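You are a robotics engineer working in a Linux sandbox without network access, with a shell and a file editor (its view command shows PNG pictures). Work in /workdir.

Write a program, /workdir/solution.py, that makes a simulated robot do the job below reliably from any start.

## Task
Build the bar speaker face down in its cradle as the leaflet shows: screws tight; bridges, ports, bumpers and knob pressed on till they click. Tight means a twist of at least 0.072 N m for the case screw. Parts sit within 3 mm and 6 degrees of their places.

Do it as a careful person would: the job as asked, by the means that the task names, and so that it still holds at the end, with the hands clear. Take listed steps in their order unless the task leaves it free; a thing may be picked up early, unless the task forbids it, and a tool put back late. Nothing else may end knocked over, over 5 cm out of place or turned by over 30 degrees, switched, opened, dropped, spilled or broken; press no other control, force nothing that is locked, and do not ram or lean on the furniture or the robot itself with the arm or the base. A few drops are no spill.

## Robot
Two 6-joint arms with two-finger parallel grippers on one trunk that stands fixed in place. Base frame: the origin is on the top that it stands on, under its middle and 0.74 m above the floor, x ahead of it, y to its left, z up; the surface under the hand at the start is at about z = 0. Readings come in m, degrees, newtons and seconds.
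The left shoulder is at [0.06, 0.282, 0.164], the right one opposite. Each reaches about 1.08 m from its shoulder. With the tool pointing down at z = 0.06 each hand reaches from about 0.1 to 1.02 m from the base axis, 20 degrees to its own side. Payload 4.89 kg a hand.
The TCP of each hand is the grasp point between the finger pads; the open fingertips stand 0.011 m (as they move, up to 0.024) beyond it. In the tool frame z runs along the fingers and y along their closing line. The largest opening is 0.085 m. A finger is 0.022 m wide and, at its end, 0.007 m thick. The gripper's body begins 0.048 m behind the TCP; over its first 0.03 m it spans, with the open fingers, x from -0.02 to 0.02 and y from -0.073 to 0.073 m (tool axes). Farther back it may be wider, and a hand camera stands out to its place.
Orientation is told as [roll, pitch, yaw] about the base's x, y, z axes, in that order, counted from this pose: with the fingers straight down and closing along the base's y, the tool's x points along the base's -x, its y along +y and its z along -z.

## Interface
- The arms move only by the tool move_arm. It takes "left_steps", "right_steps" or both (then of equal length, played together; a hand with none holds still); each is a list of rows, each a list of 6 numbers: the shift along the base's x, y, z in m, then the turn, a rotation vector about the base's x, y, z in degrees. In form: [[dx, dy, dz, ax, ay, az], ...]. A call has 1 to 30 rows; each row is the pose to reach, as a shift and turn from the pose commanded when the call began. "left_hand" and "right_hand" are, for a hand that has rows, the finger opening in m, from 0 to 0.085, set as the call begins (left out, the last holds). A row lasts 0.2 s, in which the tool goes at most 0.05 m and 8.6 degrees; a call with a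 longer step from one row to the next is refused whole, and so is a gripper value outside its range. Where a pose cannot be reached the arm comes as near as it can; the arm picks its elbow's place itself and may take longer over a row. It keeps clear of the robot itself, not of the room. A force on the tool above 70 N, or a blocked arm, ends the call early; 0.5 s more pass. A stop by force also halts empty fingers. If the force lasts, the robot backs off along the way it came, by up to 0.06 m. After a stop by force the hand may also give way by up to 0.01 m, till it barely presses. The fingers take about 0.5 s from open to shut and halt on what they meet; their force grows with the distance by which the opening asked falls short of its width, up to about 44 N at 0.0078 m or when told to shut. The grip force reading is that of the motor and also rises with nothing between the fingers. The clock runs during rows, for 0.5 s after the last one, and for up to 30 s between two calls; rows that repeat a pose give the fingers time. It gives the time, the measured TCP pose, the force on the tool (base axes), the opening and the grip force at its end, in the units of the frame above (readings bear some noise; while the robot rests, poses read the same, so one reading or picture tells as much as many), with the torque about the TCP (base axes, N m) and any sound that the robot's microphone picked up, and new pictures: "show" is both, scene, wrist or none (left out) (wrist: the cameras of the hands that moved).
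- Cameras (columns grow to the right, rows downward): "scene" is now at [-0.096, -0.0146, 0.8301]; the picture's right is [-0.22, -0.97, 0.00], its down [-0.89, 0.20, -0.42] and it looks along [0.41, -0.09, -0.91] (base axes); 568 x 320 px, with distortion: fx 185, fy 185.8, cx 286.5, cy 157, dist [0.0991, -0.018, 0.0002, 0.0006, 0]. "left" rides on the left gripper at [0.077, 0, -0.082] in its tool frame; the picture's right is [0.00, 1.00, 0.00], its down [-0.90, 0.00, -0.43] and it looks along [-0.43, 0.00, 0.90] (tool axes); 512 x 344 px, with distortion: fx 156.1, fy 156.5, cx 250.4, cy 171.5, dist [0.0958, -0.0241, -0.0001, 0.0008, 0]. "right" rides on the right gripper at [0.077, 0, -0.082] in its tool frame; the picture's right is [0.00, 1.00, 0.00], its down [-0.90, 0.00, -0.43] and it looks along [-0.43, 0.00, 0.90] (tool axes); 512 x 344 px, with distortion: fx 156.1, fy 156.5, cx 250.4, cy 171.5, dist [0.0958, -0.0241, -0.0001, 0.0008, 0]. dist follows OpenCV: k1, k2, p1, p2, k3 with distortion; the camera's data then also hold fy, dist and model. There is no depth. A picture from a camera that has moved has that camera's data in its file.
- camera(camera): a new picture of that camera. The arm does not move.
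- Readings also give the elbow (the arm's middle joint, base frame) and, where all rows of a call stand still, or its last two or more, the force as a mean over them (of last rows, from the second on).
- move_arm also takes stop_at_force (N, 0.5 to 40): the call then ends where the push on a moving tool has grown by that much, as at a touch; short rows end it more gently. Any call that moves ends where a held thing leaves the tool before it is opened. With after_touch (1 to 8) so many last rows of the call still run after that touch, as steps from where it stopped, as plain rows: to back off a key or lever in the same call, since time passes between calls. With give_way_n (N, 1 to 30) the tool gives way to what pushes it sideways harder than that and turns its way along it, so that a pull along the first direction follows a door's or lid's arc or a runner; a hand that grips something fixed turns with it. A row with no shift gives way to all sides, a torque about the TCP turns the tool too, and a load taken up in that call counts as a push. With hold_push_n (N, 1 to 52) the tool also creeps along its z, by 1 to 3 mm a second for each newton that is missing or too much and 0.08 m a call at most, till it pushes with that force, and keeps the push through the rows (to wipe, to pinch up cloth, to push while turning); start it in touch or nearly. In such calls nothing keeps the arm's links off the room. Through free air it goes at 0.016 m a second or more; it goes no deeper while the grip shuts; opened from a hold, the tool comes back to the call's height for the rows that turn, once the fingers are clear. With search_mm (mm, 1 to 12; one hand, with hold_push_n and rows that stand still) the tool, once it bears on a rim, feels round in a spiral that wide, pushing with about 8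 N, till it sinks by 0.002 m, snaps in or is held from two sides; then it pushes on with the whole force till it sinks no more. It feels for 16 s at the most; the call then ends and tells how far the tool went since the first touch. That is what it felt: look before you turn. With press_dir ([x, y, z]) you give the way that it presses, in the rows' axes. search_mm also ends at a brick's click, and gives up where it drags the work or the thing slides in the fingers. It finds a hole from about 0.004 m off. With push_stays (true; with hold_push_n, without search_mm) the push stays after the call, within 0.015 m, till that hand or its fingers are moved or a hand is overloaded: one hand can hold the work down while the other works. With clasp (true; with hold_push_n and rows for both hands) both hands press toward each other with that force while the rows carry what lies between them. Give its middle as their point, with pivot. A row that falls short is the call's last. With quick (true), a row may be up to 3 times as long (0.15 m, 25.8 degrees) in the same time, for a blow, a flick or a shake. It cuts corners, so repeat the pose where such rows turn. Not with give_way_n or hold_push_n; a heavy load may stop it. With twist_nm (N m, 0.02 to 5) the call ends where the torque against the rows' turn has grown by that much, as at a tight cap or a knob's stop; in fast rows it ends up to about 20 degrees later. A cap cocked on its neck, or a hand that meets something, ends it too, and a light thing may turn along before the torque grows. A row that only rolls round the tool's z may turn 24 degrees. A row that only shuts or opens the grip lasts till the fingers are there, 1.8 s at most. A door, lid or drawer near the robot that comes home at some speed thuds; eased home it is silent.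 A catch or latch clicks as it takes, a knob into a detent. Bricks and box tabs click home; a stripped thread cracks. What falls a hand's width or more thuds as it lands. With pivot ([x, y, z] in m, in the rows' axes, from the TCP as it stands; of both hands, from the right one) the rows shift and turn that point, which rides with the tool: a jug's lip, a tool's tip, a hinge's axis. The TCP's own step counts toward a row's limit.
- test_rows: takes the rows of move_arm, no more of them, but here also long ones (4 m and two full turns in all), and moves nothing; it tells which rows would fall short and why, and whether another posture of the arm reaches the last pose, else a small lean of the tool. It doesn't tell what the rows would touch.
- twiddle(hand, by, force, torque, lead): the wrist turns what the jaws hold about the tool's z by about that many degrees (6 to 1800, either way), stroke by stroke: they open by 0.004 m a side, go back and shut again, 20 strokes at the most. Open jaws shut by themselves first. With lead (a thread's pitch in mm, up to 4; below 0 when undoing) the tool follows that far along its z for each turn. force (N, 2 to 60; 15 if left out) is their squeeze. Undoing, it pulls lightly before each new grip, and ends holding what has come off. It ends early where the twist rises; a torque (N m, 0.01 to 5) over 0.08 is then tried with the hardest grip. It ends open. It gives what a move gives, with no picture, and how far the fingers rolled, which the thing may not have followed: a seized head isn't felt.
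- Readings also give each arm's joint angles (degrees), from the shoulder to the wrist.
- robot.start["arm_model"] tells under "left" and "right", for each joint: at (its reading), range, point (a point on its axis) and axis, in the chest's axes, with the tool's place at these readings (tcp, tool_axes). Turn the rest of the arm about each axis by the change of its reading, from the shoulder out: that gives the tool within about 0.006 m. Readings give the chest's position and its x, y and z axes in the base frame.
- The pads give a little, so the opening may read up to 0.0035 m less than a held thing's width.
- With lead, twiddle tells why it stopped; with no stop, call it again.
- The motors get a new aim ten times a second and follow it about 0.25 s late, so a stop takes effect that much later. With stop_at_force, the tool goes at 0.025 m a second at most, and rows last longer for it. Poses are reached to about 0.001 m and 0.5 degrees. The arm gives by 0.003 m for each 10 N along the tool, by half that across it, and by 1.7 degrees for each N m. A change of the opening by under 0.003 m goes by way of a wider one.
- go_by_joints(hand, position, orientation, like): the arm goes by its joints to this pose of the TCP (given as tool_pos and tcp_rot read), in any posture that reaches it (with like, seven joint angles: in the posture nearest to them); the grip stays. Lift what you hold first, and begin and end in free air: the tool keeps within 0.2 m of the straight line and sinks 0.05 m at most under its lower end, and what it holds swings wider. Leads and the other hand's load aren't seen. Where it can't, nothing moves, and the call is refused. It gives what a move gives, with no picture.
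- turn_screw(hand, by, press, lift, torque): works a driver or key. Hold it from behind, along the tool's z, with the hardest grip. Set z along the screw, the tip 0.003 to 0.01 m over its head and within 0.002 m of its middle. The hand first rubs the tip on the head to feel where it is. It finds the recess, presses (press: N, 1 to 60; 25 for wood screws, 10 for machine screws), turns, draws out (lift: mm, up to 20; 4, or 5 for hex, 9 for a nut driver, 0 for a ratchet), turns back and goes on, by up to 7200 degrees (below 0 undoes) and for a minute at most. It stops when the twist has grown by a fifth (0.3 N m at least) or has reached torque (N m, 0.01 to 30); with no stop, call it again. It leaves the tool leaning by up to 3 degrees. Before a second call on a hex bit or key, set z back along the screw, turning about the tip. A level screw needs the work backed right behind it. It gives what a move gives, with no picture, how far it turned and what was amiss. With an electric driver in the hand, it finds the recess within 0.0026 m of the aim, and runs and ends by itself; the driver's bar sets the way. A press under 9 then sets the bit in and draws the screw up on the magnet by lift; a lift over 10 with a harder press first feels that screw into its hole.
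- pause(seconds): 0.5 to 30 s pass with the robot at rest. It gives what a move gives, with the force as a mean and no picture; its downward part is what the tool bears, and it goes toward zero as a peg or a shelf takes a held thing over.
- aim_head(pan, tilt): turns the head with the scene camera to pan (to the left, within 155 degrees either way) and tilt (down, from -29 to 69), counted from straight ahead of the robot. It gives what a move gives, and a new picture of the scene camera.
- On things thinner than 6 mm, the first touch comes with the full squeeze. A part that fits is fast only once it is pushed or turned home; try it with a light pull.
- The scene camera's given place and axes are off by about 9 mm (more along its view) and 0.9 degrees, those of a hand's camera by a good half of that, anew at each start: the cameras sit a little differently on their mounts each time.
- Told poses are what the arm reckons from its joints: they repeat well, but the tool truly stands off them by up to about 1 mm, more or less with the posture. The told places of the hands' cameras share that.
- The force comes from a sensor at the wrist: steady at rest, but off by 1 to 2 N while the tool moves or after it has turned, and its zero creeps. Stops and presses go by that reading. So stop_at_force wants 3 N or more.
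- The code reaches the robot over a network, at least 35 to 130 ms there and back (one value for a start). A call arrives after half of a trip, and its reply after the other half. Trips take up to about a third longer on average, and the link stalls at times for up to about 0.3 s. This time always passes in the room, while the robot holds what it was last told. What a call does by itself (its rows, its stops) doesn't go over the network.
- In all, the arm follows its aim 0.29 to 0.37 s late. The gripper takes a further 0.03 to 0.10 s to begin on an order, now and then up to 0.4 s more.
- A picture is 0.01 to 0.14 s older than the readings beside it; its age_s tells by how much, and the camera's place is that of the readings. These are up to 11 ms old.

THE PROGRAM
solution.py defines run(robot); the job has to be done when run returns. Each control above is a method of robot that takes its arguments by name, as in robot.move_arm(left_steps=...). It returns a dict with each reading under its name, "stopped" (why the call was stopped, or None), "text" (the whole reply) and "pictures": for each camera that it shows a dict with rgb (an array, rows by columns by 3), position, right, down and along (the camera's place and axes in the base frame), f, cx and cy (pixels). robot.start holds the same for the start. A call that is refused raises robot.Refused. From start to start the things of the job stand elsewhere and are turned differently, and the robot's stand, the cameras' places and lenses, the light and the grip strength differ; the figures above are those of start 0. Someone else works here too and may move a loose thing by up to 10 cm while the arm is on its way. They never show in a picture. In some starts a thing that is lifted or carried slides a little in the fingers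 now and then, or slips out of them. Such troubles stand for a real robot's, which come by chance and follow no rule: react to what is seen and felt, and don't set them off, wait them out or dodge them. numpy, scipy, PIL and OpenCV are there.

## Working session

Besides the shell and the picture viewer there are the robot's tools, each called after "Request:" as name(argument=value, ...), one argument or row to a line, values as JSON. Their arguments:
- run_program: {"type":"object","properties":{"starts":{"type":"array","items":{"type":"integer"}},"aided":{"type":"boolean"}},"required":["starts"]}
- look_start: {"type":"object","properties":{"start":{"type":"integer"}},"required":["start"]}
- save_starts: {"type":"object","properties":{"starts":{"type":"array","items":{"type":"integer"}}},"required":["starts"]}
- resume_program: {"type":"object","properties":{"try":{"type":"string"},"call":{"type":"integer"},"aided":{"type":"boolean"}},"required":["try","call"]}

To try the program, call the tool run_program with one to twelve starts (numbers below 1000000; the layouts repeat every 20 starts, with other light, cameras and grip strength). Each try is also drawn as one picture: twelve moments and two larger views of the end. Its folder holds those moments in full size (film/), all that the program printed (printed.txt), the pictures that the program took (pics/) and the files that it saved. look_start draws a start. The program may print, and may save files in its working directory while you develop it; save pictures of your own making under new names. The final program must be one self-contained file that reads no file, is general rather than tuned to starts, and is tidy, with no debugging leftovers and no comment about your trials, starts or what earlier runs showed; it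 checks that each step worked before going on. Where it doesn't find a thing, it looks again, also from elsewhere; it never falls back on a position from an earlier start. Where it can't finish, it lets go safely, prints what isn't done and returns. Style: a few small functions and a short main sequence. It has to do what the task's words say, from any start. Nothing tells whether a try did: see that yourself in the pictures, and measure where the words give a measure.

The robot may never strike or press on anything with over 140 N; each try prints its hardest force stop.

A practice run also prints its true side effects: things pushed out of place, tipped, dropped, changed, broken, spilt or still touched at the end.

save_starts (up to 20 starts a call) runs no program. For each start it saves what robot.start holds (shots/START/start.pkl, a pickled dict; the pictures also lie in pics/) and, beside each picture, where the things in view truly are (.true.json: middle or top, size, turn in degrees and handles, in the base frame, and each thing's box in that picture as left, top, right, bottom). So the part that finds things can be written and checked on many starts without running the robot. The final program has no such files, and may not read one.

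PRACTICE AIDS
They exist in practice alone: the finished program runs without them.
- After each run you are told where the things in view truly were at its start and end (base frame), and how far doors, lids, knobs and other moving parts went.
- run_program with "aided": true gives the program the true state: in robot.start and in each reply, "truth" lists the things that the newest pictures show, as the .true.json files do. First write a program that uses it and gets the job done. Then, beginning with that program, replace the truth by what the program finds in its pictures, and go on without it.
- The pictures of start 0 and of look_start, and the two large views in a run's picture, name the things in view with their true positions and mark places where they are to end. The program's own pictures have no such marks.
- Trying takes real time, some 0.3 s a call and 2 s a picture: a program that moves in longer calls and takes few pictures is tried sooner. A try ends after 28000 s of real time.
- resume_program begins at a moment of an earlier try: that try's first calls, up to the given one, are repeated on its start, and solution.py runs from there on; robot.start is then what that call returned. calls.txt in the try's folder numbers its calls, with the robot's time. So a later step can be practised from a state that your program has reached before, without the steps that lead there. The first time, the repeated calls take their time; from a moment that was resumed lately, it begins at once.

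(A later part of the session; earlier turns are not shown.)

```bash
cd /workdir && cat src/40_arm.py src/50_bench.py
```

```text
# ---------------------------------------------------------------- arms
# The hand's frame has its origin at the TCP, z up the fingers, y along their closing line and the camera at -x.

TRAVEL = 125.0          # height of the TCP at which hand and load clear all but the leaflet
HIGH = 330.0            # and at which they clear that too
CAMERA = frame(-77, 0, 82, 154.5, 0, 90)
WRIST = np.array([0.0, 0.0, 242.0])
SHOULDER_OFFSET = 134.0
NEAREST, FARTHEST = 258.0, 880.0    # of the wrist from the arm's own axis
TWIST_LIMIT = 165.0


def hand_solids(gap):
    return gripper_solids(gap) + [Solid(-65, 0, 66, 115, 70, 46)]


HAND_POINTS = skeleton(hand_solids(55) + [Solid(0, 0, 110, 140, 84), Solid(0, 0, 170, 200, 84)])[::3]


class Arm:
    """One arm with its gripper and camera; both arms share one dict of the newest readings."""

    def __init__(self, robot, side, readings):
        self.robot, self.side, self.readings = robot, side, readings
        self.sign = 1 if side == "left" else -1
        self.axis = np.array([60.0, self.sign * 420.0])
        self.hub, self.parked = frame(*self.around(350, 0), 200), frame(*self.around(450, 100), 300, yaw=self.sign * 100)
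        self.mount, self.offset = CAMERA, np.zeros(3)
        self.clicks = 0

    def read(self, name):
        return np.array(self.readings[f"{self.side}_{name}"], float)

    @property
    def pose(self):
        return frame(*self.read("tool_pos") * 1000 + self.offset, *self.read("tcp_rot"))

    @property
    def gap(self):
        return float(self.read("finger_gap")) * 1000

    def around(self, radius, bearing):
        """A place seen from the arm's own axis; the bearing counts from straight ahead outward."""
        return self.axis + radius * np.array([np.cos(np.radians(bearing)), self.sign * np.sin(np.radians(bearing))])

    def span(self, pose):
        return apply(pose, WRIST)[:2] - self.axis

    def heading(self, pose):
        x, y = self.span(pose)
        return np.degrees(np.arctan2(y, x) + self.sign * np.arcsin(min(1, SHOULDER_OFFSET / np.hypot(x, y))))

    def twist(self, pose):
        """About how far the last joint is turned at this pose."""
        return wrap(angles(pose)[2] - self.heading(pose))

    def in_range(self, pose):
        return NEAREST <= np.linalg.norm(self.span(pose)) <= FARTHEST and abs(self.twist(pose)) < TWIST_LIMIT - 10

    def limbs(self, pose):
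        """Balls (x, y, z, radius) along each link of the arm, from its foot to its wrist."""
        foot = frame(*self.axis, yaw=self.heading(pose)) @ np.diag([1, -self.sign, 1, 1])
        hand = inverse(foot) @ pose
        wrist = apply(hand, WRIST)
        x, _, z = wrist - 100 * unit(np.cross((0, 1, 0), hand[:3, 2]))
        reach = np.hypot(x, z - 164)
        rise = np.arctan2(z - 164, x) + np.arccos(min(1, (425 ** 2 + reach ** 2 - 392 ** 2) / (2 * 425 * reach)))
        elbow = [(425 * np.cos(rise), y, 164 + 425 * np.sin(rise)) for y in (138, 7)]
        joints = apply(foot, [(0, 0, 0), (0, 0, 164), (0, 155, 164), *elbow, (x, 0, z), (x, SHOULDER_OFFSET, z), wrist])
        joints = np.c_[joints, (70, 60, 60, 55, 50, 48, 45, 45)]
        return np.linspace(joints[:-1], joints[1:], 9, axis=1)

    def bulk(self, pose):
        """Balls on the hand and the wrist."""
        return np.vstack([balls(apply(pose, HAND_POINTS)), self.limbs(pose)[4, 4:], *self.limbs(pose)[5:]])

    def rows(self, poses):
        now = self.pose
        turns = Rotation.from_matrix([p[:3, :3] @ now[:3, :3].T for p in poses]).as_rotvec(degrees=True)
        for before, turn in zip(turns, turns[1:]):
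            if np.linalg.norm(turn - before) > 180:
                turn -= 360 * unit(turn)
        return np.c_[[(p[:3, 3] - now[:3, 3]) / 1000 for p in poses], turns].tolist()

    def play(self, poses, gap=None, **options):
        """One call of move_arm through these poses."""
        if gap is not None:
            options[f"{self.side}_hand"] = float(np.clip(gap, 0, 85)) / 1000
        reply = self.robot.move_arm(**{f"{self.side}_steps": self.rows(poses)}, **options)
        self.readings.update(reply)
        self.clicks += len(re.findall("snap|click", "".join(re.findall("heard:.*", reply["text"]))))
        return reply

    def way(self, start, end, step=44.0):
        """Poses from start to end that keep off the arm's own axis and within the last joint's range."""
        a, b = (np.r_[p[:3, 3], angles(p)[:2], self.heading(p) + self.twist(p)] for p in (start, end))
        nearest = min(NEAREST + 15, *(np.linalg.norm(self.span(p)) for p in (start, end)))
        turn = np.hypot(np.linalg.norm(b[3:5] - a[3:5]), abs(b[5] - a[5]) + abs(b[3] - a[3]))
        count = int(max(np.linalg.norm(b[:3] - a[:3]) / step, turn / 8.0)) + 1
        while True:
            poses = [frame(*values) for values in np.linspace(a, b, count + 1)]
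            for pose in poses:
                span = self.span(pose)
                pose[:2, 3] += unit(span) * max(0, nearest - np.linalg.norm(span))
            if np.linalg.norm(np.diff([p[:3, 3] for p in poses], axis=0), axis=1).max() < 48:
                return poses[1:]
            count += 1

    def can_follow(self, route, then):
        poses = route[::-(len(route) // (30 - len(then)) + 1)][::-1] + list(then)
        return "fall short" not in self.robot.test_rows(**{f"{self.side}_steps": self.rows(poses)})["text"]

    def follow(self, poses, gap=None, rest=0):
        poses = poses + poses[-1:] * rest
        for first in range(0, len(poses), 30):
            reply = self.play(poses[first:first + 30], gap)
            if reply["stopped"] or "out of reach" in reply["text"]:
                raise Trouble(f"the {self.side} arm stopped: {reply['stopped'] or 'out of reach'}")

    def move(self, pose, gap=None, step=44.0, rest=0):
        self.follow(self.way(self.pose, pose, step), gap, rest)

    def touch(self, pose, step=2.0, force=4):
        """Feels its way to the pose; tells whether it met something."""
        return bool(self.play(self.way(self.pose, pose, step), stop_at_force=force)["stopped"])

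    def grip(self, gap):
        self.play([self.pose] * 2, gap)

    def press(self, force, **options):
        """Pushes down where the hand stands; tells what was felt and heard."""
        return self.play([self.pose] * 4, hold_push_n=force, press_dir=[0, 0, -1], **options)["text"]

    def twiddle(self, torque):
        """Turns what is between the fingers clockwise; tells the twist that it came to."""
        reply = self.robot.twiddle(hand=self.side, by=360, force=15, torque=torque, lead=SCREW_LEAD)
        self.readings.update(reply)
        log(reply["text"].split("\n")[-3:])
        slip = re.search(r"at about ([\d.]+) N m", reply["text"])
        return torque if "rose to the torque" in reply["text"] else float(slip[1]) if slip else 0.0

    def look(self):
        picture = self.robot.camera(camera=self.side)["pictures"][self.side]
        return View(picture, self.mount, self.pose, self.gap)


def camera_at(x, y, z, yaw, pitch=0.0):
    """The hand's pose that puts its camera at this place."""
    return frame(x, y, z, 0, pitch, yaw) @ frame(*-CAMERA[:3, 3])


# ---------------------------------------------------------------- the bench

class Bench:
    """What is known of the bench and of the things on it."""

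    def __init__(self):
        self.built, self.loose, self.tall = [], [], []
        self.wall = np.inf
        self.on_mat = None
        self.bare = np.zeros(BENCH.shape[:2], bool)

    def find_bounds(self, views):
        """The mat, the wall behind it and the leaflet on it."""
        bare, seen = chart(views, [MAT])
        mat = BENCH[cv2.morphologyEx(np.uint8(2 * bare > seen), cv2.MORPH_OPEN, np.ones((7, 7))) > 0]
        on_mat = np.all((BENCH >= mat.min(0)) & (BENCH <= mat.max(0)), -1)
        leaflet = find_leaflet(views, on_mat)
        if not leaflet:
            raise Trouble("the leaflet was not found")
        self.tall, self.wall = [leaflet], mat[:, 0].max()
        self.on_mat = on_mat & (gap_to(self.tall, BENCH + (0, 0, 1)) > 0)

    def take_in(self, views):
        """Notes the loose parts that the views show."""
        self.bare |= chart(views, [MAT])[0] > 0
        wanted = [kind for kind in HALVES if all(t.kind is not kind for t in self.built + self.loose)]
        if wanted:
            self.loose += find_halves(views, wanted, self.on_mat)
        large = self.tall + self.built + [t for t in self.loose if t.kind in HALVES]
        self.note(find_small_parts(views, large))
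        self.note(find_screws(views, large + [t for t in self.loose if t.kind in SMALL_PARTS]))

    def note(self, found):
        found = [t for t in found if self.on_mat[cell_of(t.pose)]]
        self.loose = found + [t for t in self.loose if all(apart(t.pose, new.pose) > 16 for new in found)]

    def obstacles(self, pose):
        """Points on all that stands near this place, known or not."""
        things = self.built + self.loose
        unknown = BENCH[self.on_mat & ~self.bare & (np.linalg.norm(BENCH - pose[:3, 3], axis=-1) < 120)]
        unknown = unknown[gap_to(things, unknown + (0, 0, 1)) > 16]
        points = np.vstack([apply(t.pose, t.kind.points) for t in things] + [unknown + (0, 0, z) for z in (10, 30)])
        return points[np.linalg.norm(points - pose[:3, 3], axis=1) < 160]

    def room(self, points):
        """How far each of the points is from the wall and the leaflet."""
        return np.minimum(self.wall - points[:, 0], gap_to(self.tall, points))

    def free_places(self, near):
        """Places with bare mat all around, the roomy and near ones first."""
        free = self.on_mat & self.bare & (gap_to(self.loose + self.built[:1], BENCH + (0, 0, 1)) > 0)
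        room = cv2.distanceTransform(np.uint8(free), cv2.DIST_L2, 5)[::6, ::6] * CELL_SIZE
        places, room = BENCH[::6, ::6][room > 40], room[room > 40]
        return places[np.argsort(np.linalg.norm(places - near, axis=1) - 8 * np.minimum(room, 65))]
```

```bash
cd /workdir && cat src/60_worker.py src/70_handling.py
```

```text
# ---------------------------------------------------------------- getting about

ROOM, LEAST_ROOM = 12.0, 4.0

# Where the camera goes to look over the bench: distance and bearing from the arm's axis, height and pitch.
FIRST_SURVEY = [(300, -85, 260, 20), (290, -38, 260, 20), (290, 10, 260, 20), (290, 58, 260, 20),
                (400, 25, 280, 0), (370, -5, 280, -5), (410, -32, 280, 0)]
CLOSER_SURVEY = [(400, -75, 220, 5), (220, -105, 220, 30), (220, -60, 220, 30), (220, -15, 220, 30), (220, 35, 220, 30),
                 (340, 40, 220, 10), (470, 15, 230, 5), (540, 0, 240, 5), (540, -16, 240, 5), (560, -30, 240, 5),
                 (400, -15, 220, 10), (480, -50, 230, 5)]


@dataclass
class Load:
    kind: Kind
    pose: np.ndarray        # in the hand's frame
    width: float
    origin: np.ndarray      # where it was picked up


class Worker:
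    """The robot at the bench: one arm works while the other is parked."""

    def __init__(self, robot):
        readings = dict(robot.start)
        self.arms = [Arm(robot, side, readings) for side in ("right", "left")]
        self.arm = None
        self.load = None
        self.bench = Bench()

    def gap_to_robot(self, arm, pose, bulk):
        """How far these balls keep off the mast, the arm's own shoulder and the parked arm."""
        limbs = [link for a in self.arms for link in (a.limbs(pose)[:3] if a is arm else a.limbs(a.parked)[:5])]
        return min(gap_between(bulk, np.vstack(limbs)), np.min(distance(MAST, bulk[:, :3]) - bulk[:, 3]))

    def room(self, arm, pose, load=None):
        """The gap that the robot does not watch by itself: to the wall, to the leaflet and around a long load."""
        bulk, gap = arm.bulk(pose), np.inf
        if load and load.kind in HALVES:
            part = balls(apply(pose @ load.pose, load.kind.points[::2]))
            bulk, gap = np.vstack([bulk, part]), self.gap_to_robot(arm, pose, part)
        return min(gap, np.min(self.bench.room(bulk[:, :3]) - bulk[:, 3]))

    def allows(self, arm, pose, load=None):
        return arm.in_range(pose) and self.room(arm, pose, load) > LEAST_ROOM

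    def routes(self, arm, start, goal, load):
        """The ways with room to the goal: straight, along a lane in front of the leaflet, or high over everything."""
        room = min(ROOM, self.room(arm, start, load) - 2, self.room(arm, goal, load) - 2)
        ways = [(TRAVEL, [])]
        for cradle, ahead in itertools.product(self.bench.built[:1], (0, 40, 80)):
            x, y = cradle.pose[:2, 3] + (ahead, 0)
            turn = [(x, y, start), (x, y, goal)]
            ways += [(TRAVEL, turn), (TRAVEL, [(x + 40, start[1, 3], start)] + turn)]
        for height, places in ways + [(HIGH, []), (HIGH, [(*arm.hub[:2, 3], pose) for pose in (start, goal)])]:
            up, over = (at_height(pose, max(pose[2, 3], height)) for pose in (start, goal))
            stops = [start, up, *(frame(x, y, height, *angles(pose)) for x, y, pose in places), over, goal]
            route = [pose for a, b in zip(stops, stops[1:]) for pose in arm.way(a, b)]
            if all(pose[2, 3] < TRAVEL - 1 or self.room(arm, pose, load) > room for pose in route):
                yield route

    def travel(self, goal, gap=None, then=()):
        """Goes to the goal if it and the poses after it can be reached; tells whether it did."""
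        arm = self.arm
        if all(self.allows(arm, pose, self.load) for pose in [goal, *then]):
            for route in self.routes(arm, arm.pose, goal, self.load):
                if arm.can_follow(route, then):
                    arm.follow(route, gap, rest=1)
                    return True
        return False

    def rise(self):
        self.arm.move(at_height(self.arm.pose, max(TRAVEL, self.arm.pose[2, 3])))

    def use(self, arm):
        if arm is not self.arm:
            if self.arm:
                if not self.travel(self.arm.hub):
                    raise Trouble(f"the {self.arm.side} arm finds no way back")
                self.arm.move(self.arm.parked)
            self.arm = arm
            if arm:
                arm.move(arm.hub)

    def look_from(self, poses):
        return [self.arm.look() for pose in poses if self.room(self.arm, pose) > ROOM and self.travel(pose, 85)]

    def survey(self, stations):
        arm = self.arm
        return self.look_from(camera_at(*arm.around(radius, bearing), z, arm.sign * bearing, pitch)
                              for radius, bearing, z, pitch in stations)

    def calibrate(self):
        """Finds the cradle, and how the camera really sits on the hand by looking at the cradle from all sides."""
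        arm = self.arm
        views = self.look_from([camera_at(280, 0, 330, 0, 15)])
        cradle = find_cradle(views)
        x, y = cradle[:2, 3]
        ahead = self.look_from([camera_at(x - 10, y, 250, 0, -20)])
        near = x, y + arm.sign * 127
        heading = arm.heading(frame(*near))
        yaws = heading + np.clip(np.sort(wrap(np.arange(45, 360, 90) - heading)), -150, 150)
        views += self.look_from([frame(x, y - arm.sign * 100, TRAVEL, yaw=-arm.sign * 90)] + [frame(*near, 150, yaw=a) for a in yaws])
        for yaw in yaws[::-1]:
            arm.move(frame(*near, 75, yaw=yaw), rest=1)
            views.append(arm.look())

        def place(values):
            arm.mount = CAMERA @ frame(*values[:6])
            for view in views + ahead:
                view.pose = view.hand @ arm.mount
            return cradle @ frame(*values[6:8], yaw=values[8])

        found = fit(CRADLE, place, [6, 6, 6, 0.6, 0.6, 0.6, 10, 10, 2], views, (16, 12, 8, 5, 3, 1.5, 1.5))
        log("calibrated", arm.side, found.values, found.support)
        if found.support < 0.6:
            raise Trouble("the cradle was not found")
        self.bench.built = self.bench.built or [Thing(CRADLE, turned(found.pose, 180 * (found.pose[0, 1] < 0)))]
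        arm.offset = (self.bench.built[0].pose - found.pose)[:3, 3]
        return views[:1] + ahead

    def get_ready(self):
        for arm in self.arms:
            for pose in (at_height(arm.pose, HIGH), at_height(arm.hub, HIGH), arm.parked):
                arm.move(pose)
        views = []
        for arm in self.arms:
            self.use(arm)
            views += self.calibrate() + self.survey(FIRST_SURVEY)
        self.bench.find_bounds(views)
        self.bench.take_in(views)

    def look_around(self, pose):
        """Looks for what has left this place."""
        arm = self.arm
        x, y = pose[:2, 3] - arm.axis
        bearing, radius = arm.sign * np.degrees(np.arctan2(y, x)), np.hypot(x, y)
        pitch = np.interp(radius, [200, 500], [30, 0])
        self.bench.take_in(self.survey([(max(220, 0.8 * radius), bearing + side * 10, 240, pitch) for side in (-1, 1)]) or [arm.look()])

    def find(self, kind):
        """A loose part of this kind; looks over the bench again if none is known."""
        arms = sorted(self.arms, key=lambda arm: arm is not self.arm)
        for stations, arm in [*itertools.product((CLOSER_SURVEY, FIRST_SURVEY), arms), (None, None)]:
            for thing in self.bench.loose:
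                if thing.kind is kind:
                    return thing
            if stations:
                log("survey for", kind.name, arm.side)
                self.use(arm)
                self.bench.take_in(self.survey(stations))
        raise Trouble(f"no {kind.name} was found")


# ---------------------------------------------------------------- picking up and setting down

SPARE, RELEASE = 14.0, 4.0      # how much wider than a part the fingers open to take it and to let it go
HOVER = 45.0

# The hand's pose in the part's frame as it comes and once it has shut: fingers that come askew turn the part.
Hold = namedtuple("Hold", "cost arm opening width reach hand final")


def hand_on(grip, lean):
    """The hand's pose in the part's frame; a leaning hand grips with the lower corners of its pads."""
    corner = np.sign(lean)
    return frame(grip.x, grip.y, grip.tip, yaw=grip.yaw) @ frame(2 * corner, pitch=lean) @ frame(-11 * corner, 0, fingertip(grip.width))


def crowding(worker, arm, pose, gap, obstacles):
    """A cost for coming close to other things, to the robot itself and to the ends of the arm's range."""
    clearance = distance(hand_solids(gap), apply(inverse(pose), obstacles)).min(initial=99)
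    cramp = 35 - min(35, worker.room(arm, pose) + 10, *(worker.gap_to_robot(arm, p, arm.bulk(p)) for p in (pose, raised(pose, 70))))
    strain = abs(arm.twist(pose)) / 90 + np.linalg.norm(arm.span(pose)) / 150
    return 2 * max(0, 5 - clearance) + 50 * (clearance < 1) + cramp ** 2 / 40 + strain


def holds_for(worker, thing, targets):
    """The ways to grip a part; from a final one it can be set on one of the targets."""
    kind, obstacles = thing.kind, worker.bench.obstacles(thing.pose)
    for arm, grip, lean in itertools.product(worker.arms, kind.grips, [0] if kind in HALVES else [0, 20, 32, 45, -18]):
        hand = hand_on(grip, lean)
        final = grip.final and (lean == 0 or kind is SCREW) and any(suits(worker, arm, t @ hand) for t in targets)
        for turn, skew in itertools.product(range(0, 360, kind.period or 15), [0, 22, -22, 45, -45] if kind.period == 180 else [0]):
            reach = frame(yaw=turn + skew) @ hand
            opening = min(85, (grip.width + 22 * abs(np.sin(np.radians(skew)))) / np.cos(np.radians(skew)) + SPARE)
            if worker.allows(arm, thing.pose @ reach):
                cost = crowding(worker, arm, thing.pose @ reach, opening, obstacles) + (abs(lean) + abs(skew)) / 5
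                yield Hold(cost + 20 * (skew != 0 or not final), arm, opening, grip.width, reach, hand, final and skew == 0)


def suits(worker, arm, pose):
    return worker.allows(arm, pose) and worker.gap_to_robot(arm, pose, arm.bulk(pose)) > 20


def approach(worker, thing, targets):
    """Brings a hand over the part; gives the hold that it is set for."""
    holds = list(holds_for(worker, thing, targets))
    while holds:
        hold = min(holds, key=lambda h: h.cost + 2 * (h.arm is not worker.arm))
        holds = [h for h in holds if h.arm is not hold.arm or h.hand is not hold.hand or h.reach[:3, 1] @ hold.reach[:3, 1] < 0.95]
        pose, load = thing.pose @ hold.reach, Thing(thing.kind, inverse(hold.hand))
        if thing.kind not in HALVES or any(any(worker.routes(hold.arm, pose, t @ hold.hand, load)) for t in targets):
            worker.use(hold.arm)
            then = [raised(pose, HOVER), pose, at_height(pose, TRAVEL)]
            if any(worker.travel(at_height(pose @ frame(z=back), TRAVEL), hold.width + 50, then) for back in (70, 0)):
                log("hold", thing.kind.name, thing.pose[:2, 3].round(), hold.arm.side, "cost %.1f" % hold.cost, angles(pose)[1:].round(), hold.final)
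                return hold
    worker.bench.loose.sort(key=lambda t: t is thing)
    raise Trouble(f"the {thing.kind.name} is out of reach")


def look_again(worker, thing):
    """Notes the exact place of a part; if it has gone, looks around for it."""
    view = worker.arm.look()
    worker.bench.bare |= chart([view], [MAT])[0] > 0
    found = fit_level(thing.kind, thing.pose, [view])
    log("seen", thing.kind.name, found.values, "sup %.2f" % found.support, found.count)
    if found.support < (0.4 if thing.kind is SCREW else 0.55) or apart(found.pose, thing.pose) > 7:
        worker.bench.loose.remove(thing)
        worker.look_around(thing.pose)
        raise Trouble(f"the {thing.kind.name} is not where it was")
    thing.pose = found.pose


def is_holding(arm, width):
    return max(0.75 * width - 1, width - 4.5) < arm.gap < width + 1.5


def pick_up(worker, thing, targets):
    """Grips a part; tells whether it can go to one of the targets in this hold."""
    _, arm, opening, width, reach, hand, final = approach(worker, thing, targets)
    look_again(worker, thing)
    arm.move(raised(thing.pose @ reach, HOVER), rest=1)
    look_again(worker, thing)
    arm.grip(opening)
    if arm.touch(raised(thing.pose @ reach, 6), 4.5) or arm.touch(thing.pose @ reach, 3):
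        if arm.pose[2, 3] > (thing.pose @ reach)[2, 3] + 2:
            raise Trouble(f"the fingers met something on the way to the {thing.kind.name}")
    arm.grip(width - 9)
    log("gripped", arm.gap, arm.read("grasp_force"))
    if not is_holding(arm, width):
        arm.grip(opening)
        raise Trouble(f"the {thing.kind.name} was missed")
    x, _, z = (inverse(arm.pose) @ thing.pose @ reach)[:3, 3]
    worker.load = Load(thing.kind, frame(x, 0, z) @ inverse(hand), width, thing.pose)
    worker.bench.loose.remove(thing)
    worker.bench.bare |= gap_to([thing], BENCH + (0, 0, 1)) < 16
    log("in hand", in_hand(worker.load, arm.look()))
    return final


def in_hand(load, view):
    pads = frame(z=5 - fingertip(load.width))
    found = fit(load.kind, lambda v: view.hand @ pads @ frame(v[0], v[1], v[2], 0, v[3], v[4]) @ inverse(pads) @ load.pose, [2, 1, 2, 4, 1], [view])
    return found.values.round(1), round(found.support, 2), found.count


def carry(worker, targets):
    """Brings the load over the handiest of the targets; gives that one, or None if there is no way."""
    arm, hand, obstacles = worker.arm, inverse(worker.load.pose), worker.bench.obstacles(targets[0])
    for target in sorted(targets, key=lambda t: crowding(worker, arm, t @ hand, worker.load.width + RELEASE, obstacles)):
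        if worker.travel(raised(target @ hand, HOVER), then=[target @ hand]):
            return target
    return None


def let_go(worker):
    arm, load = worker.arm, worker.load
    pose = arm.pose @ load.pose
    arm.grip(load.width + RELEASE)
    worker.load = None
    arm.move(raised(arm.pose, HOVER), step=20)
    return frame(*pose[:3, 3], yaw=angles(pose)[2])


def set_aside(worker):
    """Sets the load on a free place where an upright hand can grip it; a long part goes back where it lay."""
    arm, load, cradle = worker.arm, worker.load, worker.bench.built[0].pose
    choices = [[load.origin]] if load.kind in HALVES else (
        [frame(*place, yaw=yaw) for yaw in range(0, 360, 45)] for place in worker.bench.free_places(np.r_[arm.around(400, -30), 0])
        if np.linalg.norm(place[:2] - arm.axis) > NEAREST + 40 and place[0] < cradle[0, 3] + 140)
    for targets in choices:
        target = carry(worker, targets)
        if target is not None:
            if not arm.touch(raised(target @ inverse(load.pose), 5), 4.5):
                arm.touch(raised(target @ inverse(load.pose), -4), 1.5)
            worker.bench.loose.insert(0, Thing(load.kind, at_height(let_go(worker), 0)))
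            log("set aside", target[:2, 3])
            return
    raise Trouble(f"there is no free place for the {load.kind.name}")


def recover(worker):
    """Frees the hand after a trouble, and looks for a part that has slipped out of it."""
    if worker.load and not is_holding(worker.arm, worker.load.width):
        log("LOST", worker.load.kind.name, worker.arm.pose[:3, 3], worker.arm.gap)
        worker.arm.grip(worker.load.width)
        worker.load = None
        worker.rise()
        worker.look_around(worker.arm.pose)
    elif worker.load:
        set_aside(worker)
    worker.rise()
```

```bash
cd /workdir && cat src/80_build.py src/90_main.py dev/e12.py; ls dev tools
```

```text
# ---------------------------------------------------------------- building

# Where a part sits on its host, the point of it that the fingertips press on, and whether it clicks.
Seat = namedtuple("Seat", "kind host place z top clicks", defaults=[False])

STEPS = [
    Seat(HOUSING, CRADLE, (0, 0), 12, (-30, 0, 2.5)),
    *(Seat(MESH, HOUSING, place, 2.5, (0, 0, 6)) for place in DRIVER_PLACES),
    *(Seat(DRIVER, HOUSING, place, 8.5, (0, 0, 24)) for place in DRIVER_PLACES),
    *(Seat(BRIDGE, HOUSING, place, 33, (0, 0, 8), True) for place in DRIVER_PLACES),
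    Seat(BOARD, HOUSING, (38, 0), 9, (-13, 6, 17.6)),
    Seat(CELL, HOUSING, (-30, 0), 2.5, (0, 0, 19)),
    Seat(SHELL, HOUSING, (0, 0), 23.4, (-5, 0, 38)),
    *(Seat(SCREW, SHELL, place, 11.5, (0, 0, 20)) for place in SCREW_PLACES),
    *(Seat(BUMPER, SHELL, place, 22.3, (0, 0, 12), True) for place in BUMPER_PLACES),
    *(Seat(PORT, SHELL, place, 8.3, (0, 0, 22), True) for place in PORT_PLACES),
    Seat(KNOB, SHELL, KNOB_PLACE, 24.3, (0, 0, 15), True),
]

SEATED = 2.0            # how far above its place a part may feel
SCREW_DROP = 4.0        # a screw is let go this far above its thread, before the fingers reach the shell
SCREW_LEAD, HEAD_HEIGHT = 0.7, 4.0
TIGHT = 0.072           # N m


def bring(worker, seat, host):
    """Fetches a part and holds it over its seat; gives the pose that it is to have there."""
    step = 45 if seat.kind in (SCREW, BUMPER, PORT, KNOB) else seat.kind.period or 180
    targets = [host.pose @ frame(*seat.place, seat.z, yaw=yaw) for yaw in range(0, 360, step)]
    while not pick_up(worker, worker.find(seat.kind), targets):
        set_aside(worker)
    target = carry(worker, targets)
    if target is None:
        raise Trouble(f"the {seat.kind.name} cannot be brought to its seat")
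    view = worker.arm.look()
    log("at seat", in_hand(worker.load, view), worker.arm.gap, angles(view.hand)[2].round())
    if seat.kind not in HALVES:
        others = [Thing(seat.kind, view.hand @ worker.load.pose)] + [t for t in worker.bench.built if t is not host]
        found = fit_level(host.kind, host.pose, [view], others=others)
        log("host", found.values, float(found.support), found.count)
        if found.support > 0.6:
            target, host.pose = found.pose @ inverse(host.pose) @ target, found.pose
    return target


def lower(worker, seat, target):
    """Feels the load into its seat."""
    arm, clicks = worker.arm, worker.arm.clicks
    goal = raised(target @ inverse(worker.load.pose), SCREW_DROP * (seat.kind is SCREW))

    def is_in():
        return arm.clicks > clicks or arm.pose[2, 3] < goal[2, 3] + SEATED

    if not arm.touch(raised(goal, 38 if seat.kind in HALVES else 18), 4.5):
        arm.touch(raised(goal, 0 if seat.kind is SCREW else -5))
    log("touch", (arm.pose - goal)[:3, 3], arm.clicks - clicks)
    for options in ({}, {"search_mm": 4}):
        if not is_in():
            text = arm.press(12, **options)
            log("press", options, (arm.pose - goal)[:3, 3], arm.clicks - clicks, text.split("\n")[-1][:150])
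    if not is_holding(arm, worker.load.width) or not is_in():
        raise Trouble(f"the {seat.kind.name} did not go in")
    if seat.kind is MESH:
        arm.move(raised(arm.pose, 4.5), rest=1)     # any lower, the opening fingers would wedge between the walls


def feel(arm, point):
    """Shuts the fingers and feels for the top of something at this point; tells how much higher it is."""
    pose = frame(*point, yaw=angles(arm.pose)[2]) @ frame(z=fingertip(0))
    arm.move(at_height(pose, max(arm.pose[2, 3], pose[2, 3] + 15)))
    arm.grip(0)
    if not arm.touch(raised(pose, 6), 4.5):
        arm.touch(raised(pose, -4))
    return arm.pose[2, 3] - pose[2, 3]


def press_home(arm, seat, target, clicks):
    """Presses on a part that was let go; tells whether it sits in its place."""
    height = feel(arm, apply(target, seat.top))
    level = arm.pose[2, 3] - height
    for force in (15, 30, 48):
        if height > -3 and (arm.clicks == clicks if seat.clicks else height > SEATED and force < 20):
            arm.press(force)
            height = arm.pose[2, 3] - level
            log("pressed", force, height)
    log("top", height, arm.clicks - clicks)
    arm.move(raised(arm.pose, 20))
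    return arm.clicks > clicks if seat.clicks else -3 < height < SEATED + 0.5


def install(worker, seat):
    host = next(t for t in worker.bench.built if t.kind is seat.host)
    target = bring(worker, seat, host)
    clicks = worker.arm.clicks
    lower(worker, seat, target)
    pose = let_go(worker)
    if seat.kind is SCREW:
        stand_over(worker, target)
    if not press_home(worker.arm, seat, target, clicks):
        worker.bench.loose.insert(0, Thing(seat.kind, pose))
        raise Trouble(f"the {seat.kind.name} does not sit in its place")
    worker.bench.built.append(Thing(seat.kind, target))


def stand_over(worker, screw):
    """Brings an upright hand over a screw, wound back as far as there is room; gives the yaws of its stroke."""
    spot = frame(*screw[:3, 3] + (0, 0, 35))
    arms = sorted(worker.arms, key=lambda arm: arm is not worker.arm)
    for (first, last), arm in itertools.product([(152, -152), (152, -40), (40, -152), (96, -96), (60, -60)], arms):
        yaws = arm.heading(spot) + np.linspace(first, last, int((first - last) / 23.5) + 2)
        arc = [turned(spot, yaw) for yaw in yaws]
        if all(suits(worker, arm, pose) for pose in arc):
            worker.use(arm)
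            if worker.travel(raised(arc[0], 30), then=arc):
                return yaws
    raise Trouble("there is no room to turn the screw")


def tighten(worker, seat):
    """Turns a screw down with the fingertips until its twist tells that it is tight."""
    shell = next(t for t in worker.bench.built if t.kind is seat.host)
    yaws = stand_over(worker, shell.pose @ frame(*seat.place, seat.z))
    arm = worker.arm
    arm.grip(16)
    arm.touch(raised(arm.pose, -20), 4.5)
    arm.touch(raised(arm.pose, -14))
    hole = np.r_[apply(shell.pose, (*seat.place, 0))[:2], arm.pose[2, 3] - fingertip(16)]
    arc = [frame(*hole + (0, 0, fingertip(9) + 0.9), yaw=yaw) for yaw in yaws]
    log("tighten", arm.side, yaws[0] - yaws[-1], hole[2] - shell.pose[2, 3])
    arm.move(arc[0])
    for _ in range(int(7.5 * 360 / (yaws[0] - yaws[-1])) + 1):
        arm.follow(arc[:1] + arc, 0)
        arm.follow(arc[-1:] + arc[::-1], 16)
    log(probe_torque(arm, arc))
    twist = arm.twiddle(0.09)
    arm.move(raised(arm.pose, 14))
    height = feel(arm, hole + (0, 0, HEAD_HEIGHT))
    log("twist", twist, "head", height)
    if twist < TIGHT or abs(height) > 1.2:
        raise Trouble("the screw is not tight")


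# ---------------------------------------------------------------- the job

def insist(worker, step, seat, attempts=7):
    """Does a step, starting it afresh after each trouble."""
    for left in reversed(range(attempts)):
        try:
            log("=====", step.__name__, seat.kind.name)
            if left < attempts - 1:
                recover(worker)
            return step(worker, seat)
        except Trouble as trouble:
            log("TROUBLE", trouble)
            if not left:
                raise


def withdraw(worker):
    """Sets down what the hand still holds and parks the arm."""
    try:
        if worker.arm:
            recover(worker)
        worker.use(None)
    except Trouble as trouble:
        print(f"The hand is not clear: {trouble}")


def run(robot):
    worker, steps = Worker(robot), list(STEPS)
    try:
        worker.get_ready()
        while steps:
            insist(worker, install, steps[0])
            if steps[0].kind is SCREW:
                insist(worker, tighten, steps[0], 2)
            steps.pop(0)
        print("The speaker is built.")
    except (Trouble, robot.Refused) as trouble:
        print(f"Stopped because {trouble}. Not done: {', '.join(seat.kind.name for seat in steps)}.")
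    withdraw(worker)

_run = run
def probe_torque(arm, arc):
    if _T.get('probed'): return ''
    _T['probed'] = True
    out = []
    for gap, thrs in ((16, (0.03, 0.05)), (0, (0.05, 0.07, 0.09, 0.11, 0.13, 0.16))):
        arm.move(arc[0]); arm.grip(gap); arm.grip(gap)
        for thr in thrs:
            p = arm.pose
            r = arm.play([turned(p, -4 * k) for k in range(1, 9)], twist_nm=thr)
            out.append((gap, thr, bool(r['stopped']), int(wrap(angles(p)[2] - angles(arm.pose)[2]))))
        g = arm.read('grasp_force'); arm.grip(16)
    arm.move(arc[0])
    return 'PROBE', g, out
def run(robot):
    try: _run(Spy(robot))
    except Exception: log('CRASH', traceback.format_exc())
dev:
base.py
cal0.pkl
cal10.pkl
cal8.pkl
e1.py
e10.py
e11.py
e12.py
e13.py
e14.py
e2.py
e3.py
e4.py
e5.py
e6.py
e7.py
e8.py
e9.py
hook.py
x0.pkl

tools:
cl.sh
cv.py
d.py
ef.py
last.sh
lg.sh
log.sh
mont.py
sv.py
t1.py
t10.py
t11.py
t12.py
t13.py
t14.py
t15.py
t16.py
t17.py
t18.py
t19.py
t2.py
t3.py
t4.py
t5.py
t6.py
t7.py
t8.py
t9.py
tr.py
```

```bash
cd /workdir && cat src/30_view.py src/35_find.py
```

```text
# ---------------------------------------------------------------- pictures

def fingertip(gap):
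    """How far the fingertips stand beyond the TCP."""
    return np.interp(gap, [0, 20, 40, 55, 70, 85], [24.3, 24.3, 22.9, 20.6, 16.8, 11.0])


def gripper_solids(gap):
    tip = -fingertip(gap)
    solids = [Solid(0, 0, tip + 58, 100, 40, 120 + gap * 0.3)]
    for side in (-1, 1):
        solids += [Solid(0, side * (gap / 2 + 4), tip, tip + 17, 22, 8),
                   Solid(0, side * (gap / 2 + 6.5), tip + 17, tip + 38, 22, 13),
                   Solid(0, side * (gap / 2 + 12), tip + 38, tip + 58, 30, 32)]
    return solids


def sample(image, pixels):
    pixels = np.asarray(pixels, np.float32)
    flat = pixels.reshape(len(pixels), -1, 2)
    values = cv2.remap(image, flat, None, cv2.INTER_CUBIC, borderMode=cv2.BORDER_REPLICATE)
    return values.reshape(pixels.shape[:-1] + image.shape[2:])


class View:
    """A picture of a hand camera, with where that camera and its hand were."""

    def __init__(self, picture, mount, hand, gap):
        self.rgb = np.asarray(picture["rgb"], np.float32)
        self.focus = np.array([picture["f"], picture["fy"]])
        self.centre = np.array([picture["cx"], picture["cy"]])
        self.distortion = np.array(picture["dist"], float)
        self.pose, self.hand, self.gap = hand @ mount, hand, gap

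    @property
    def eye(self):
        return self.pose[:3, 3]

    def project(self, points):
        local = (points - self.eye) @ self.pose[:3, :3]
        depth = np.maximum(local[..., 2], 1e-3)
        x, y = local[..., 0] / depth, local[..., 1] / depth
        k1, k2, p1, p2, k3 = self.distortion
        r = np.minimum(x * x + y * y, 3.5)
        gain = 1 + r * (k1 + r * (k2 + r * k3)) + 2 * np.clip(p1 * y + p2 * x, -0.1, 0.1)
        return np.clip(np.stack([x * gain + p2 * r, y * gain + p1 * r], -1) * self.focus + self.centre, -3e3, 3e3)

    def on_level(self, pixels, z):
        """Where the rays of these pixels meet the height z."""
        flat = cv2.undistortPointsIter((np.reshape(pixels, (-1, 1, 2)) - self.centre) / self.focus, np.eye(3),
                                       self.distortion, None, None, (cv2.TERM_CRITERIA_COUNT, 20, 0))[:, 0]
        rays = np.c_[flat, np.ones(len(flat))] @ self.pose[:3, :3].T
        return self.eye + rays * (z - self.eye[2]) / np.minimum(rays[:, 2:], -0.01)

    @cached_property
    def clear(self):
        """The part of the picture that is off its rim and not covered by the gripper."""
        rows, columns = np.indices(self.rgb.shape[:2])
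        mask = np.uint8(np.hypot(columns - self.centre[0], rows - self.centre[1]) < 1.62 * self.focus[0])
        for solid in gripper_solids(self.gap):
            pixels = self.project(apply(self.hand, skeleton([solid])))
            cv2.fillConvexPoly(mask, cv2.convexHull(np.int32(pixels.round())), 0)
        return cv2.erode(mask, np.ones((5, 5)), borderValue=0) > 0

    @cached_property
    def mat_colour(self):
        r, g, b = np.moveaxis(self.rgb[::4, ::4], -1, 0)
        green = self.rgb[::4, ::4][(g > 1.08 * r) & (g > 1.03 * b) & (g > 50)]
        return np.median(green, 0) if len(green) else np.full(3, 128.0)

    @cached_property
    def tones(self):
        """How green, how warm and how light each pixel is, with the mat as the measure."""
        r, g, b = np.moveaxis(cv2.GaussianBlur(self.rgb, (0, 0), 0.9) / self.mat_colour * (135, 165, 140), -1, 0)
        total = r + g + b
        return np.float32([(2 * g - r - b) / (total + 45), (r - b) / (total + 45), total / 440])

    @cached_property
    def colours(self):
        green, warm, light = self.tones
        return np.select([~self.clear, warm < -0.22, (warm > 0.25) & (abs(green + 0.11) < 0.08), warm > 0.09,
                          light < 0.26, green > 0.18, green < 0.07],
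                         [HIDDEN, BLUE, ORANGE, WOOD, DARK, GREEN, GREY], MAT).astype(np.uint8)

    def under(self, image, points):
        """What an image of the picture's size holds at these points."""
        columns, rows = np.clip(self.project(points).round(), 0, np.array(image.shape[1::-1]) - 1).astype(int).T
        return image[rows.T, columns.T]

    def sees(self, points):
        return self.under(self.clear, points)

    def across(self, points, outward):
        """The pixels of edge points, and the directions across the edges in the picture."""
        pixels = self.project(points)
        along = self.project(points + 0.1 * unit(np.cross(self.eye - points, outward))) - pixels
        return pixels, unit(np.c_[-along[:, 1], along[:, 0]])

    def find_edges(self, points, outward, reach, shade=0.3):
        """The clearest edge within reach of each point: its pixel, its normal and its contrast."""
        pixels, normal = self.across(points, outward)
        steps = np.arange(-reach - 2, reach + 2.1, 0.25)
        lines = pixels[:, None] + steps[:, None] * normal[:, None]
        sideways = (normal[:, ::-1] * (0.8, -0.8))[:, None]
        colours = sum(sample(self.rgb, lines + k * sideways) for k in (-1, 0, 1)) / 3
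        mat = unit(self.mat_colour)
        colours = 2 * (colours - (1 - shade) * (colours @ mat)[..., None] * mat)
        slope = 4 * np.linalg.norm(gaussian_filter1d(colours, 2.4, axis=1, order=1), axis=2)[:, 7:-7]
        before, here, after = slope[:, :-2], slope[:, 1:-1], slope[:, 2:]
        peaks = here * ((here >= before) & (here >= after))
        best = np.arange(len(points)), np.argmax(peaks * (1 - 0.6 * (steps[8:-8] / reach) ** 2), 1)
        offset = steps[8:-8][best[1]] + np.clip((before - after)[best] / np.minimum(before - 2 * here + after, -1e-6)[best], -1, 1) / 8
        return pixels + offset[:, None] * normal, normal, peaks[best]


def exposed(kind, pose, points, view):
    """Which of these points of a thing the view shows."""
    eye = apply(inverse(pose), view.eye)
    return view.sees(apply(pose, points)) & ~pierced([grown(s, -0.3) for s in kind.body], points, eye)


def covered(things, points, eye, behind=False):
    """Which points lie behind one of the things."""
    hidden = np.zeros(len(points), bool)
    for thing in things:
        back = inverse(thing.pose)
        hidden |= pierced([grown(s, 1) for s in thing.kind.body], apply(back, points), apply(back, eye), behind)
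    return hidden


def seen_edges(kind, pose, view, others=()):
    """Points on the edges of a thing that the view shows, and their normals, in the thing's frame."""
    eye = apply(inverse(pose), view.eye)
    points, outward = silhouette(kind.outline, eye) if kind.outline else np.empty((2, 0, 3))
    if kind.marks:
        marks = np.vstack(kind.marks)
        marks = marks[exposed(kind, pose, marks[:, :3], view)]
        points, outward = np.vstack([points, marks[:, :3]]), np.vstack([outward, normals(marks, eye)])
    there = apply(pose, points)
    seen = view.sees(there) & ~pierced(kind.vague, points, eye, behind=True) & ~covered(others, there, view.eye)
    return points[seen], outward[seen]


Fit = namedtuple("Fit", "pose values support count")


def fit(kind, place, spread, views, reaches=(5, 3, 1.5), others=()):
    """Lays a thing on the edges in the views. place(values) gives its pose; the values start at 0 +- spread."""
    values, spread = np.zeros(len(spread)), np.array(spread, float)
    for reach in reaches:
        pose, matches = place(values), []
        for view in views:
            points, outward = seen_edges(kind, pose, view, others)
            if len(points):
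                matches.append((view, points, *view.find_edges(apply(pose, points), outward @ pose[:3, :3].T, reach, kind.shade)))
        if not matches:
            return Fit(pose, values, 0.0, 0)

        def misses(trial):
            there = place(trial)
            return np.concatenate([np.sum((view.project(apply(there, points)) - pixels) * normal, 1)
                                   for view, points, pixels, normal, _ in matches])

        contrast = np.concatenate([match[-1] for match in matches])
        trust = contrast ** 2 / (contrast ** 2 + 6 ** 2)
        miss, change = misses(values), np.zeros(len(values))
        slopes = np.array([(misses(values + 0.01 * step) - miss) / 0.01 for step in np.eye(len(values))]).T
        for scale in np.geomspace(reach, reach / 5, 8):
            weighted = slopes.T * trust / (1 + ((miss + slopes @ change) / scale) ** 2)
            change = -np.linalg.solve(weighted @ slopes + np.diag(0.3 / spread ** 2), weighted @ miss + 0.3 * values / spread ** 2)
        values = values + change
    support = np.mean((abs(miss + slopes @ change) < 0.7) * np.clip(contrast / 3 - 0.7, 0, 1))
    return Fit(place(values), values, support, len(miss))


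def fit_level(kind, pose, views, reaches=(5, 3, 1.5), others=()):
    """Fits a thing that stands at a known height."""
    return fit(kind, lambda v: frame(v[0], v[1]) @ turned(pose, v[2]), [5, 5, 5], views, reaches, others)


# ---------------------------------------------------------------- finding things

CELL_SIZE = 4.0
BENCH = np.stack(np.meshgrid(np.arange(-80, 900, CELL_SIZE), np.arange(-900, 900, CELL_SIZE), [0.0], indexing="ij"), -1)[:, :, 0]

Sighting = namedtuple("Sighting", "score kind pose")


def cell_of(pose):
    return tuple(np.clip((pose[:2, 3] - BENCH[0, 0, :2]) // CELL_SIZE, 0, np.array(BENCH.shape[:2]) - 1).astype(int))


def spot_contrast(kind, pose, views):
    """How clearly the spots show that tell this kind, or this end of it, from another."""
    contrasts = []
    for view in views:
        spot, plain = (points[exposed(kind, pose, points, view)] for points in kind.spots)
        if len(spot) > 5 and len(plain) > 5:
            spot, plain = (sample(view.rgb, view.project(apply(pose, points))).mean(0) for points in (spot, plain))
            if GREEN in kind.colours:
                contrasts.append(2 * (spot[1] / spot.sum() - plain[1] / plain.sum()))
            else:
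                contrasts.append(np.linalg.norm(3 * (spot - plain) - 2 * np.mean(spot - plain)) / np.linalg.norm(spot + plain))
    return np.mean(contrasts) if contrasts else 0.0


def best_sighting(guesses, views, reaches=(5, 3, 1.5)):
    """Of the guessed kinds and poses, the one that fits best."""
    best = Sighting(0.0, None, None)
    for kind, pose in guesses:
        found = fit_level(kind, pose, views, reaches)
        bonus = np.clip(5 * spot_contrast(kind, found.pose, views) - 0.4, -0.3, 0.3) if kind.spots else 0
        if found.support > 0.3 and found.support + bonus > best.score:
            best = Sighting(found.support + bonus, kind, found.pose)
    return best


def area_and_middle(pixels):
    moments = cv2.moments(cv2.convexHull(np.float32(pixels)))
    return moments["m00"], np.array([moments["m10"], moments["m01"]]) / max(moments["m00"], 1e-6)


def blobs(view):
    """The pixels of each patch that stands free on the mat."""
    wood = cv2.dilate(cv2.erode(np.uint8(view.colours == WOOD), np.ones((13, 13))), np.ones((17, 17))) > 0
    mask = cv2.morphologyEx(np.uint8((view.colours != MAT) & ~wood), cv2.MORPH_CLOSE, np.ones((3, 3)))
    count, labels, sizes, _ = cv2.connectedComponentsWithStats(cv2.morphologyEx(mask, cv2.MORPH_OPEN, np.ones((3, 3))))
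    for label in range(1, count):
        if 25 < sizes[label, cv2.CC_STAT_AREA] < 9000:
            blob = labels == label
            around = view.colours[(cv2.dilate(np.uint8(blob), np.ones((5, 5))) > 0) & ~blob]
            if np.mean(around == MAT) > 0.6:
                yield np.argwhere(blob)[:, ::-1]


def guesses_for(blob, view):
    """The kinds and poses that would give a patch of this colour and size."""
    area, middle = area_and_middle(blob)
    _, size, yaw = cv2.minAreaRect(np.float32(view.on_level(blob, 4)[:, :2]))
    yaw += 90 * (size[1] > size[0])
    place = view.on_level(middle, 8)[0]
    for kind in SMALL_PARTS:
        if np.isin(view.colours[blob[:, 1], blob[:, 0]], kind.colours).mean() > (0.15 if kind is BOARD else 0.35):
            for turn in range(0, 360, 30) if kind.period == 360 else [0]:
                pose = frame(*place[:2], yaw=yaw + turn)
                expected, expected_middle = area_and_middle(view.project(apply(pose, skeleton(kind.body[:3]))))
                if (0.3 if kind is BOARD else 0.5) < area / expected < 1.7:
                    yield kind, frame(*place - view.on_level(expected_middle, 8)[0]) @ pose


def distinct(sightings):
    """The best of the sightings at each place."""
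    things = []
    for _, kind, pose in sorted(sightings, key=lambda s: -s.score):
        if all(apart(t.pose, pose) > 16 and gap_to([t], apply(pose, (0, 0, 1))) > 3 for t in things):
            things.append(Thing(kind, pose))
    return things


def find_small_parts(views, others):
    sightings = []
    for view in views:
        for blob in blobs(view):
            score, kind, pose = best_sighting(guesses_for(blob, view), [view])
            if score > 0.35 and gap_to(others, apply(pose, (0, 0, 1))) > 3:
                sightings.append(best_sighting([(kind, pose)], nearest_views(views, pose, 3), (3, 1.5)))
    return distinct(s for s in sightings if s.score > 0.4)


def screw_evidence(place, view, others):
    """How much less green than the mat around it the head of a screw at this place looks."""
    head = np.r_[place, 19]
    around = dots([ring(*head, 22)])
    around = around[unit(around - head)[:, :2] @ unit(view.eye[:2] - place) < 0.8]
    around = around[view.sees(around) & ~covered(others, around, view.eye, behind=True)]
    if len(around) < 14 or np.linalg.norm(head - view.eye) > 420 or covered(others, head[None], view.eye, behind=True)[0]:
        return None
    green = view.tones[0]
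    return np.percentile(view.under(green, around), 10) - view.under(green, dots([ring(*head, 3)])).min()


def find_screws(views, others):
    """The standing screws, the clearest first."""
    sightings = []
    for view in views:
        green = cv2.GaussianBlur(view.tones[0], (0, 0), 1)
        dip = cv2.morphologyEx(green, cv2.MORPH_CLOSE, np.ones((15, 15))) - green
        on_mat = cv2.blur(np.float32(view.colours == MAT), (21, 21)) > 0.5
        for pixel in np.argwhere((dip > 0.025) & (green == cv2.erode(green, np.ones((5, 5)))) & on_mat & view.clear):
            place = view.on_level(pixel[::-1], 19)[0, :2]
            near = [t for t in others if gap_to([t], np.r_[place, 10]) < 80]
            if (screw_evidence(place, view, near) or 0) > 0.02:
                evidence = [e for e in (screw_evidence(place, v, near) for v in views) if e is not None]
                if np.median(evidence) > 0.015:
                    sightings.append(Sighting(np.sum(evidence) / (len(evidence) + 1), SCREW, frame(*place)))
    return distinct(sightings)


def chart(views, colours, z=0.0):
    """For each cell of the bench, how many views show one of these colours there, and how many show the cell."""
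    seen = np.array([view.under(view.colours, BENCH + (0, 0, z)) for view in views])
    return np.isin(seen, colours).sum(0), (seen != HIDDEN).sum(0)


def find_rectangles(share, length, width, count=3):
    """Where a rectangle best covers the high cells of a chart, with low cells around it."""
    reach = int(length / 2 / CELL_SIZE) + 8
    offsets = np.moveaxis(np.mgrid[-reach:reach + 1, -reach:reach + 1, :1], 0, -1)[:, :, 0] * CELL_SIZE
    yaws, scores = range(-90, 90, 4), []
    for yaw in yaws:
        outside = distance([Solid(0, 0, -99, 99, length, width)], apply(frame(yaw=-yaw), offsets))
        inner, rim = outside < 0, abs(outside - 6) < 6
        scores.append(cv2.filter2D(np.float32(share), -1, inner / inner.sum() - 0.7 * rim / rim.sum(),
                                   borderType=cv2.BORDER_CONSTANT))
    best, turn = np.max(scores, 0), np.argmax(scores, 0)
    for _ in range(count):
        cell = np.unravel_index(np.argmax(best), best.shape)
        yield frame(*BENCH[cell], yaw=yaws[turn[cell]])
        best[np.linalg.norm(BENCH - BENCH[cell], axis=-1) < 100] = -9


def find_cradle(views):
    wood, seen = chart(views, [WOOD], 11)
    return next(find_rectangles((2 * wood - seen) / np.maximum(seen, 1), 379, 124))


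def find_halves(views, kinds, on_mat):
    """The front housing and the rear shell, where they lie on the mat."""
    grey, seen = chart(views, [DARK, GREY], 14)
    places = list(find_rectangles(np.where(on_mat, (2 * grey - seen) / np.maximum(seen, 1), -1), 340, 90))
    for kind in kinds:
        best = max((best_sighting([(kind, pose), (kind, turned(pose, 180))], nearest_views(views, pose), (9, 6, 3, 1.5))
                    for pose in places), key=lambda s: s.score)
        if best.score > 0.6:
            yield Thing(kind, best.pose)


def find_leaflet(views, on_mat):
    """By its foot, a grey strip in every view."""
    grey, seen = chart(views, [GREY])
    feet = find_rectangles(np.where(on_mat, (2 * grey - seen) / np.maximum(seen, 1), 0), 420, 193, 1)
    poses = [turned(pose, 180 * (pose[0, 1] < 0)) @ frame(y=shift) for pose in feet for shift in (-30, -15, 0, 15)]
    best = best_sighting([(LEAFLET, pose) for pose in poses], views, (9, 6, 3, 1.5))
    return Thing(LEAFLET, best.pose) if best.kind else None


def nearest_views(views, pose, count=5):
    views = [view for view in views if view.sees(pose[:3, 3])]
    return sorted(views, key=lambda view: np.linalg.norm(view.eye - pose[:3, 3]))[:count]
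```

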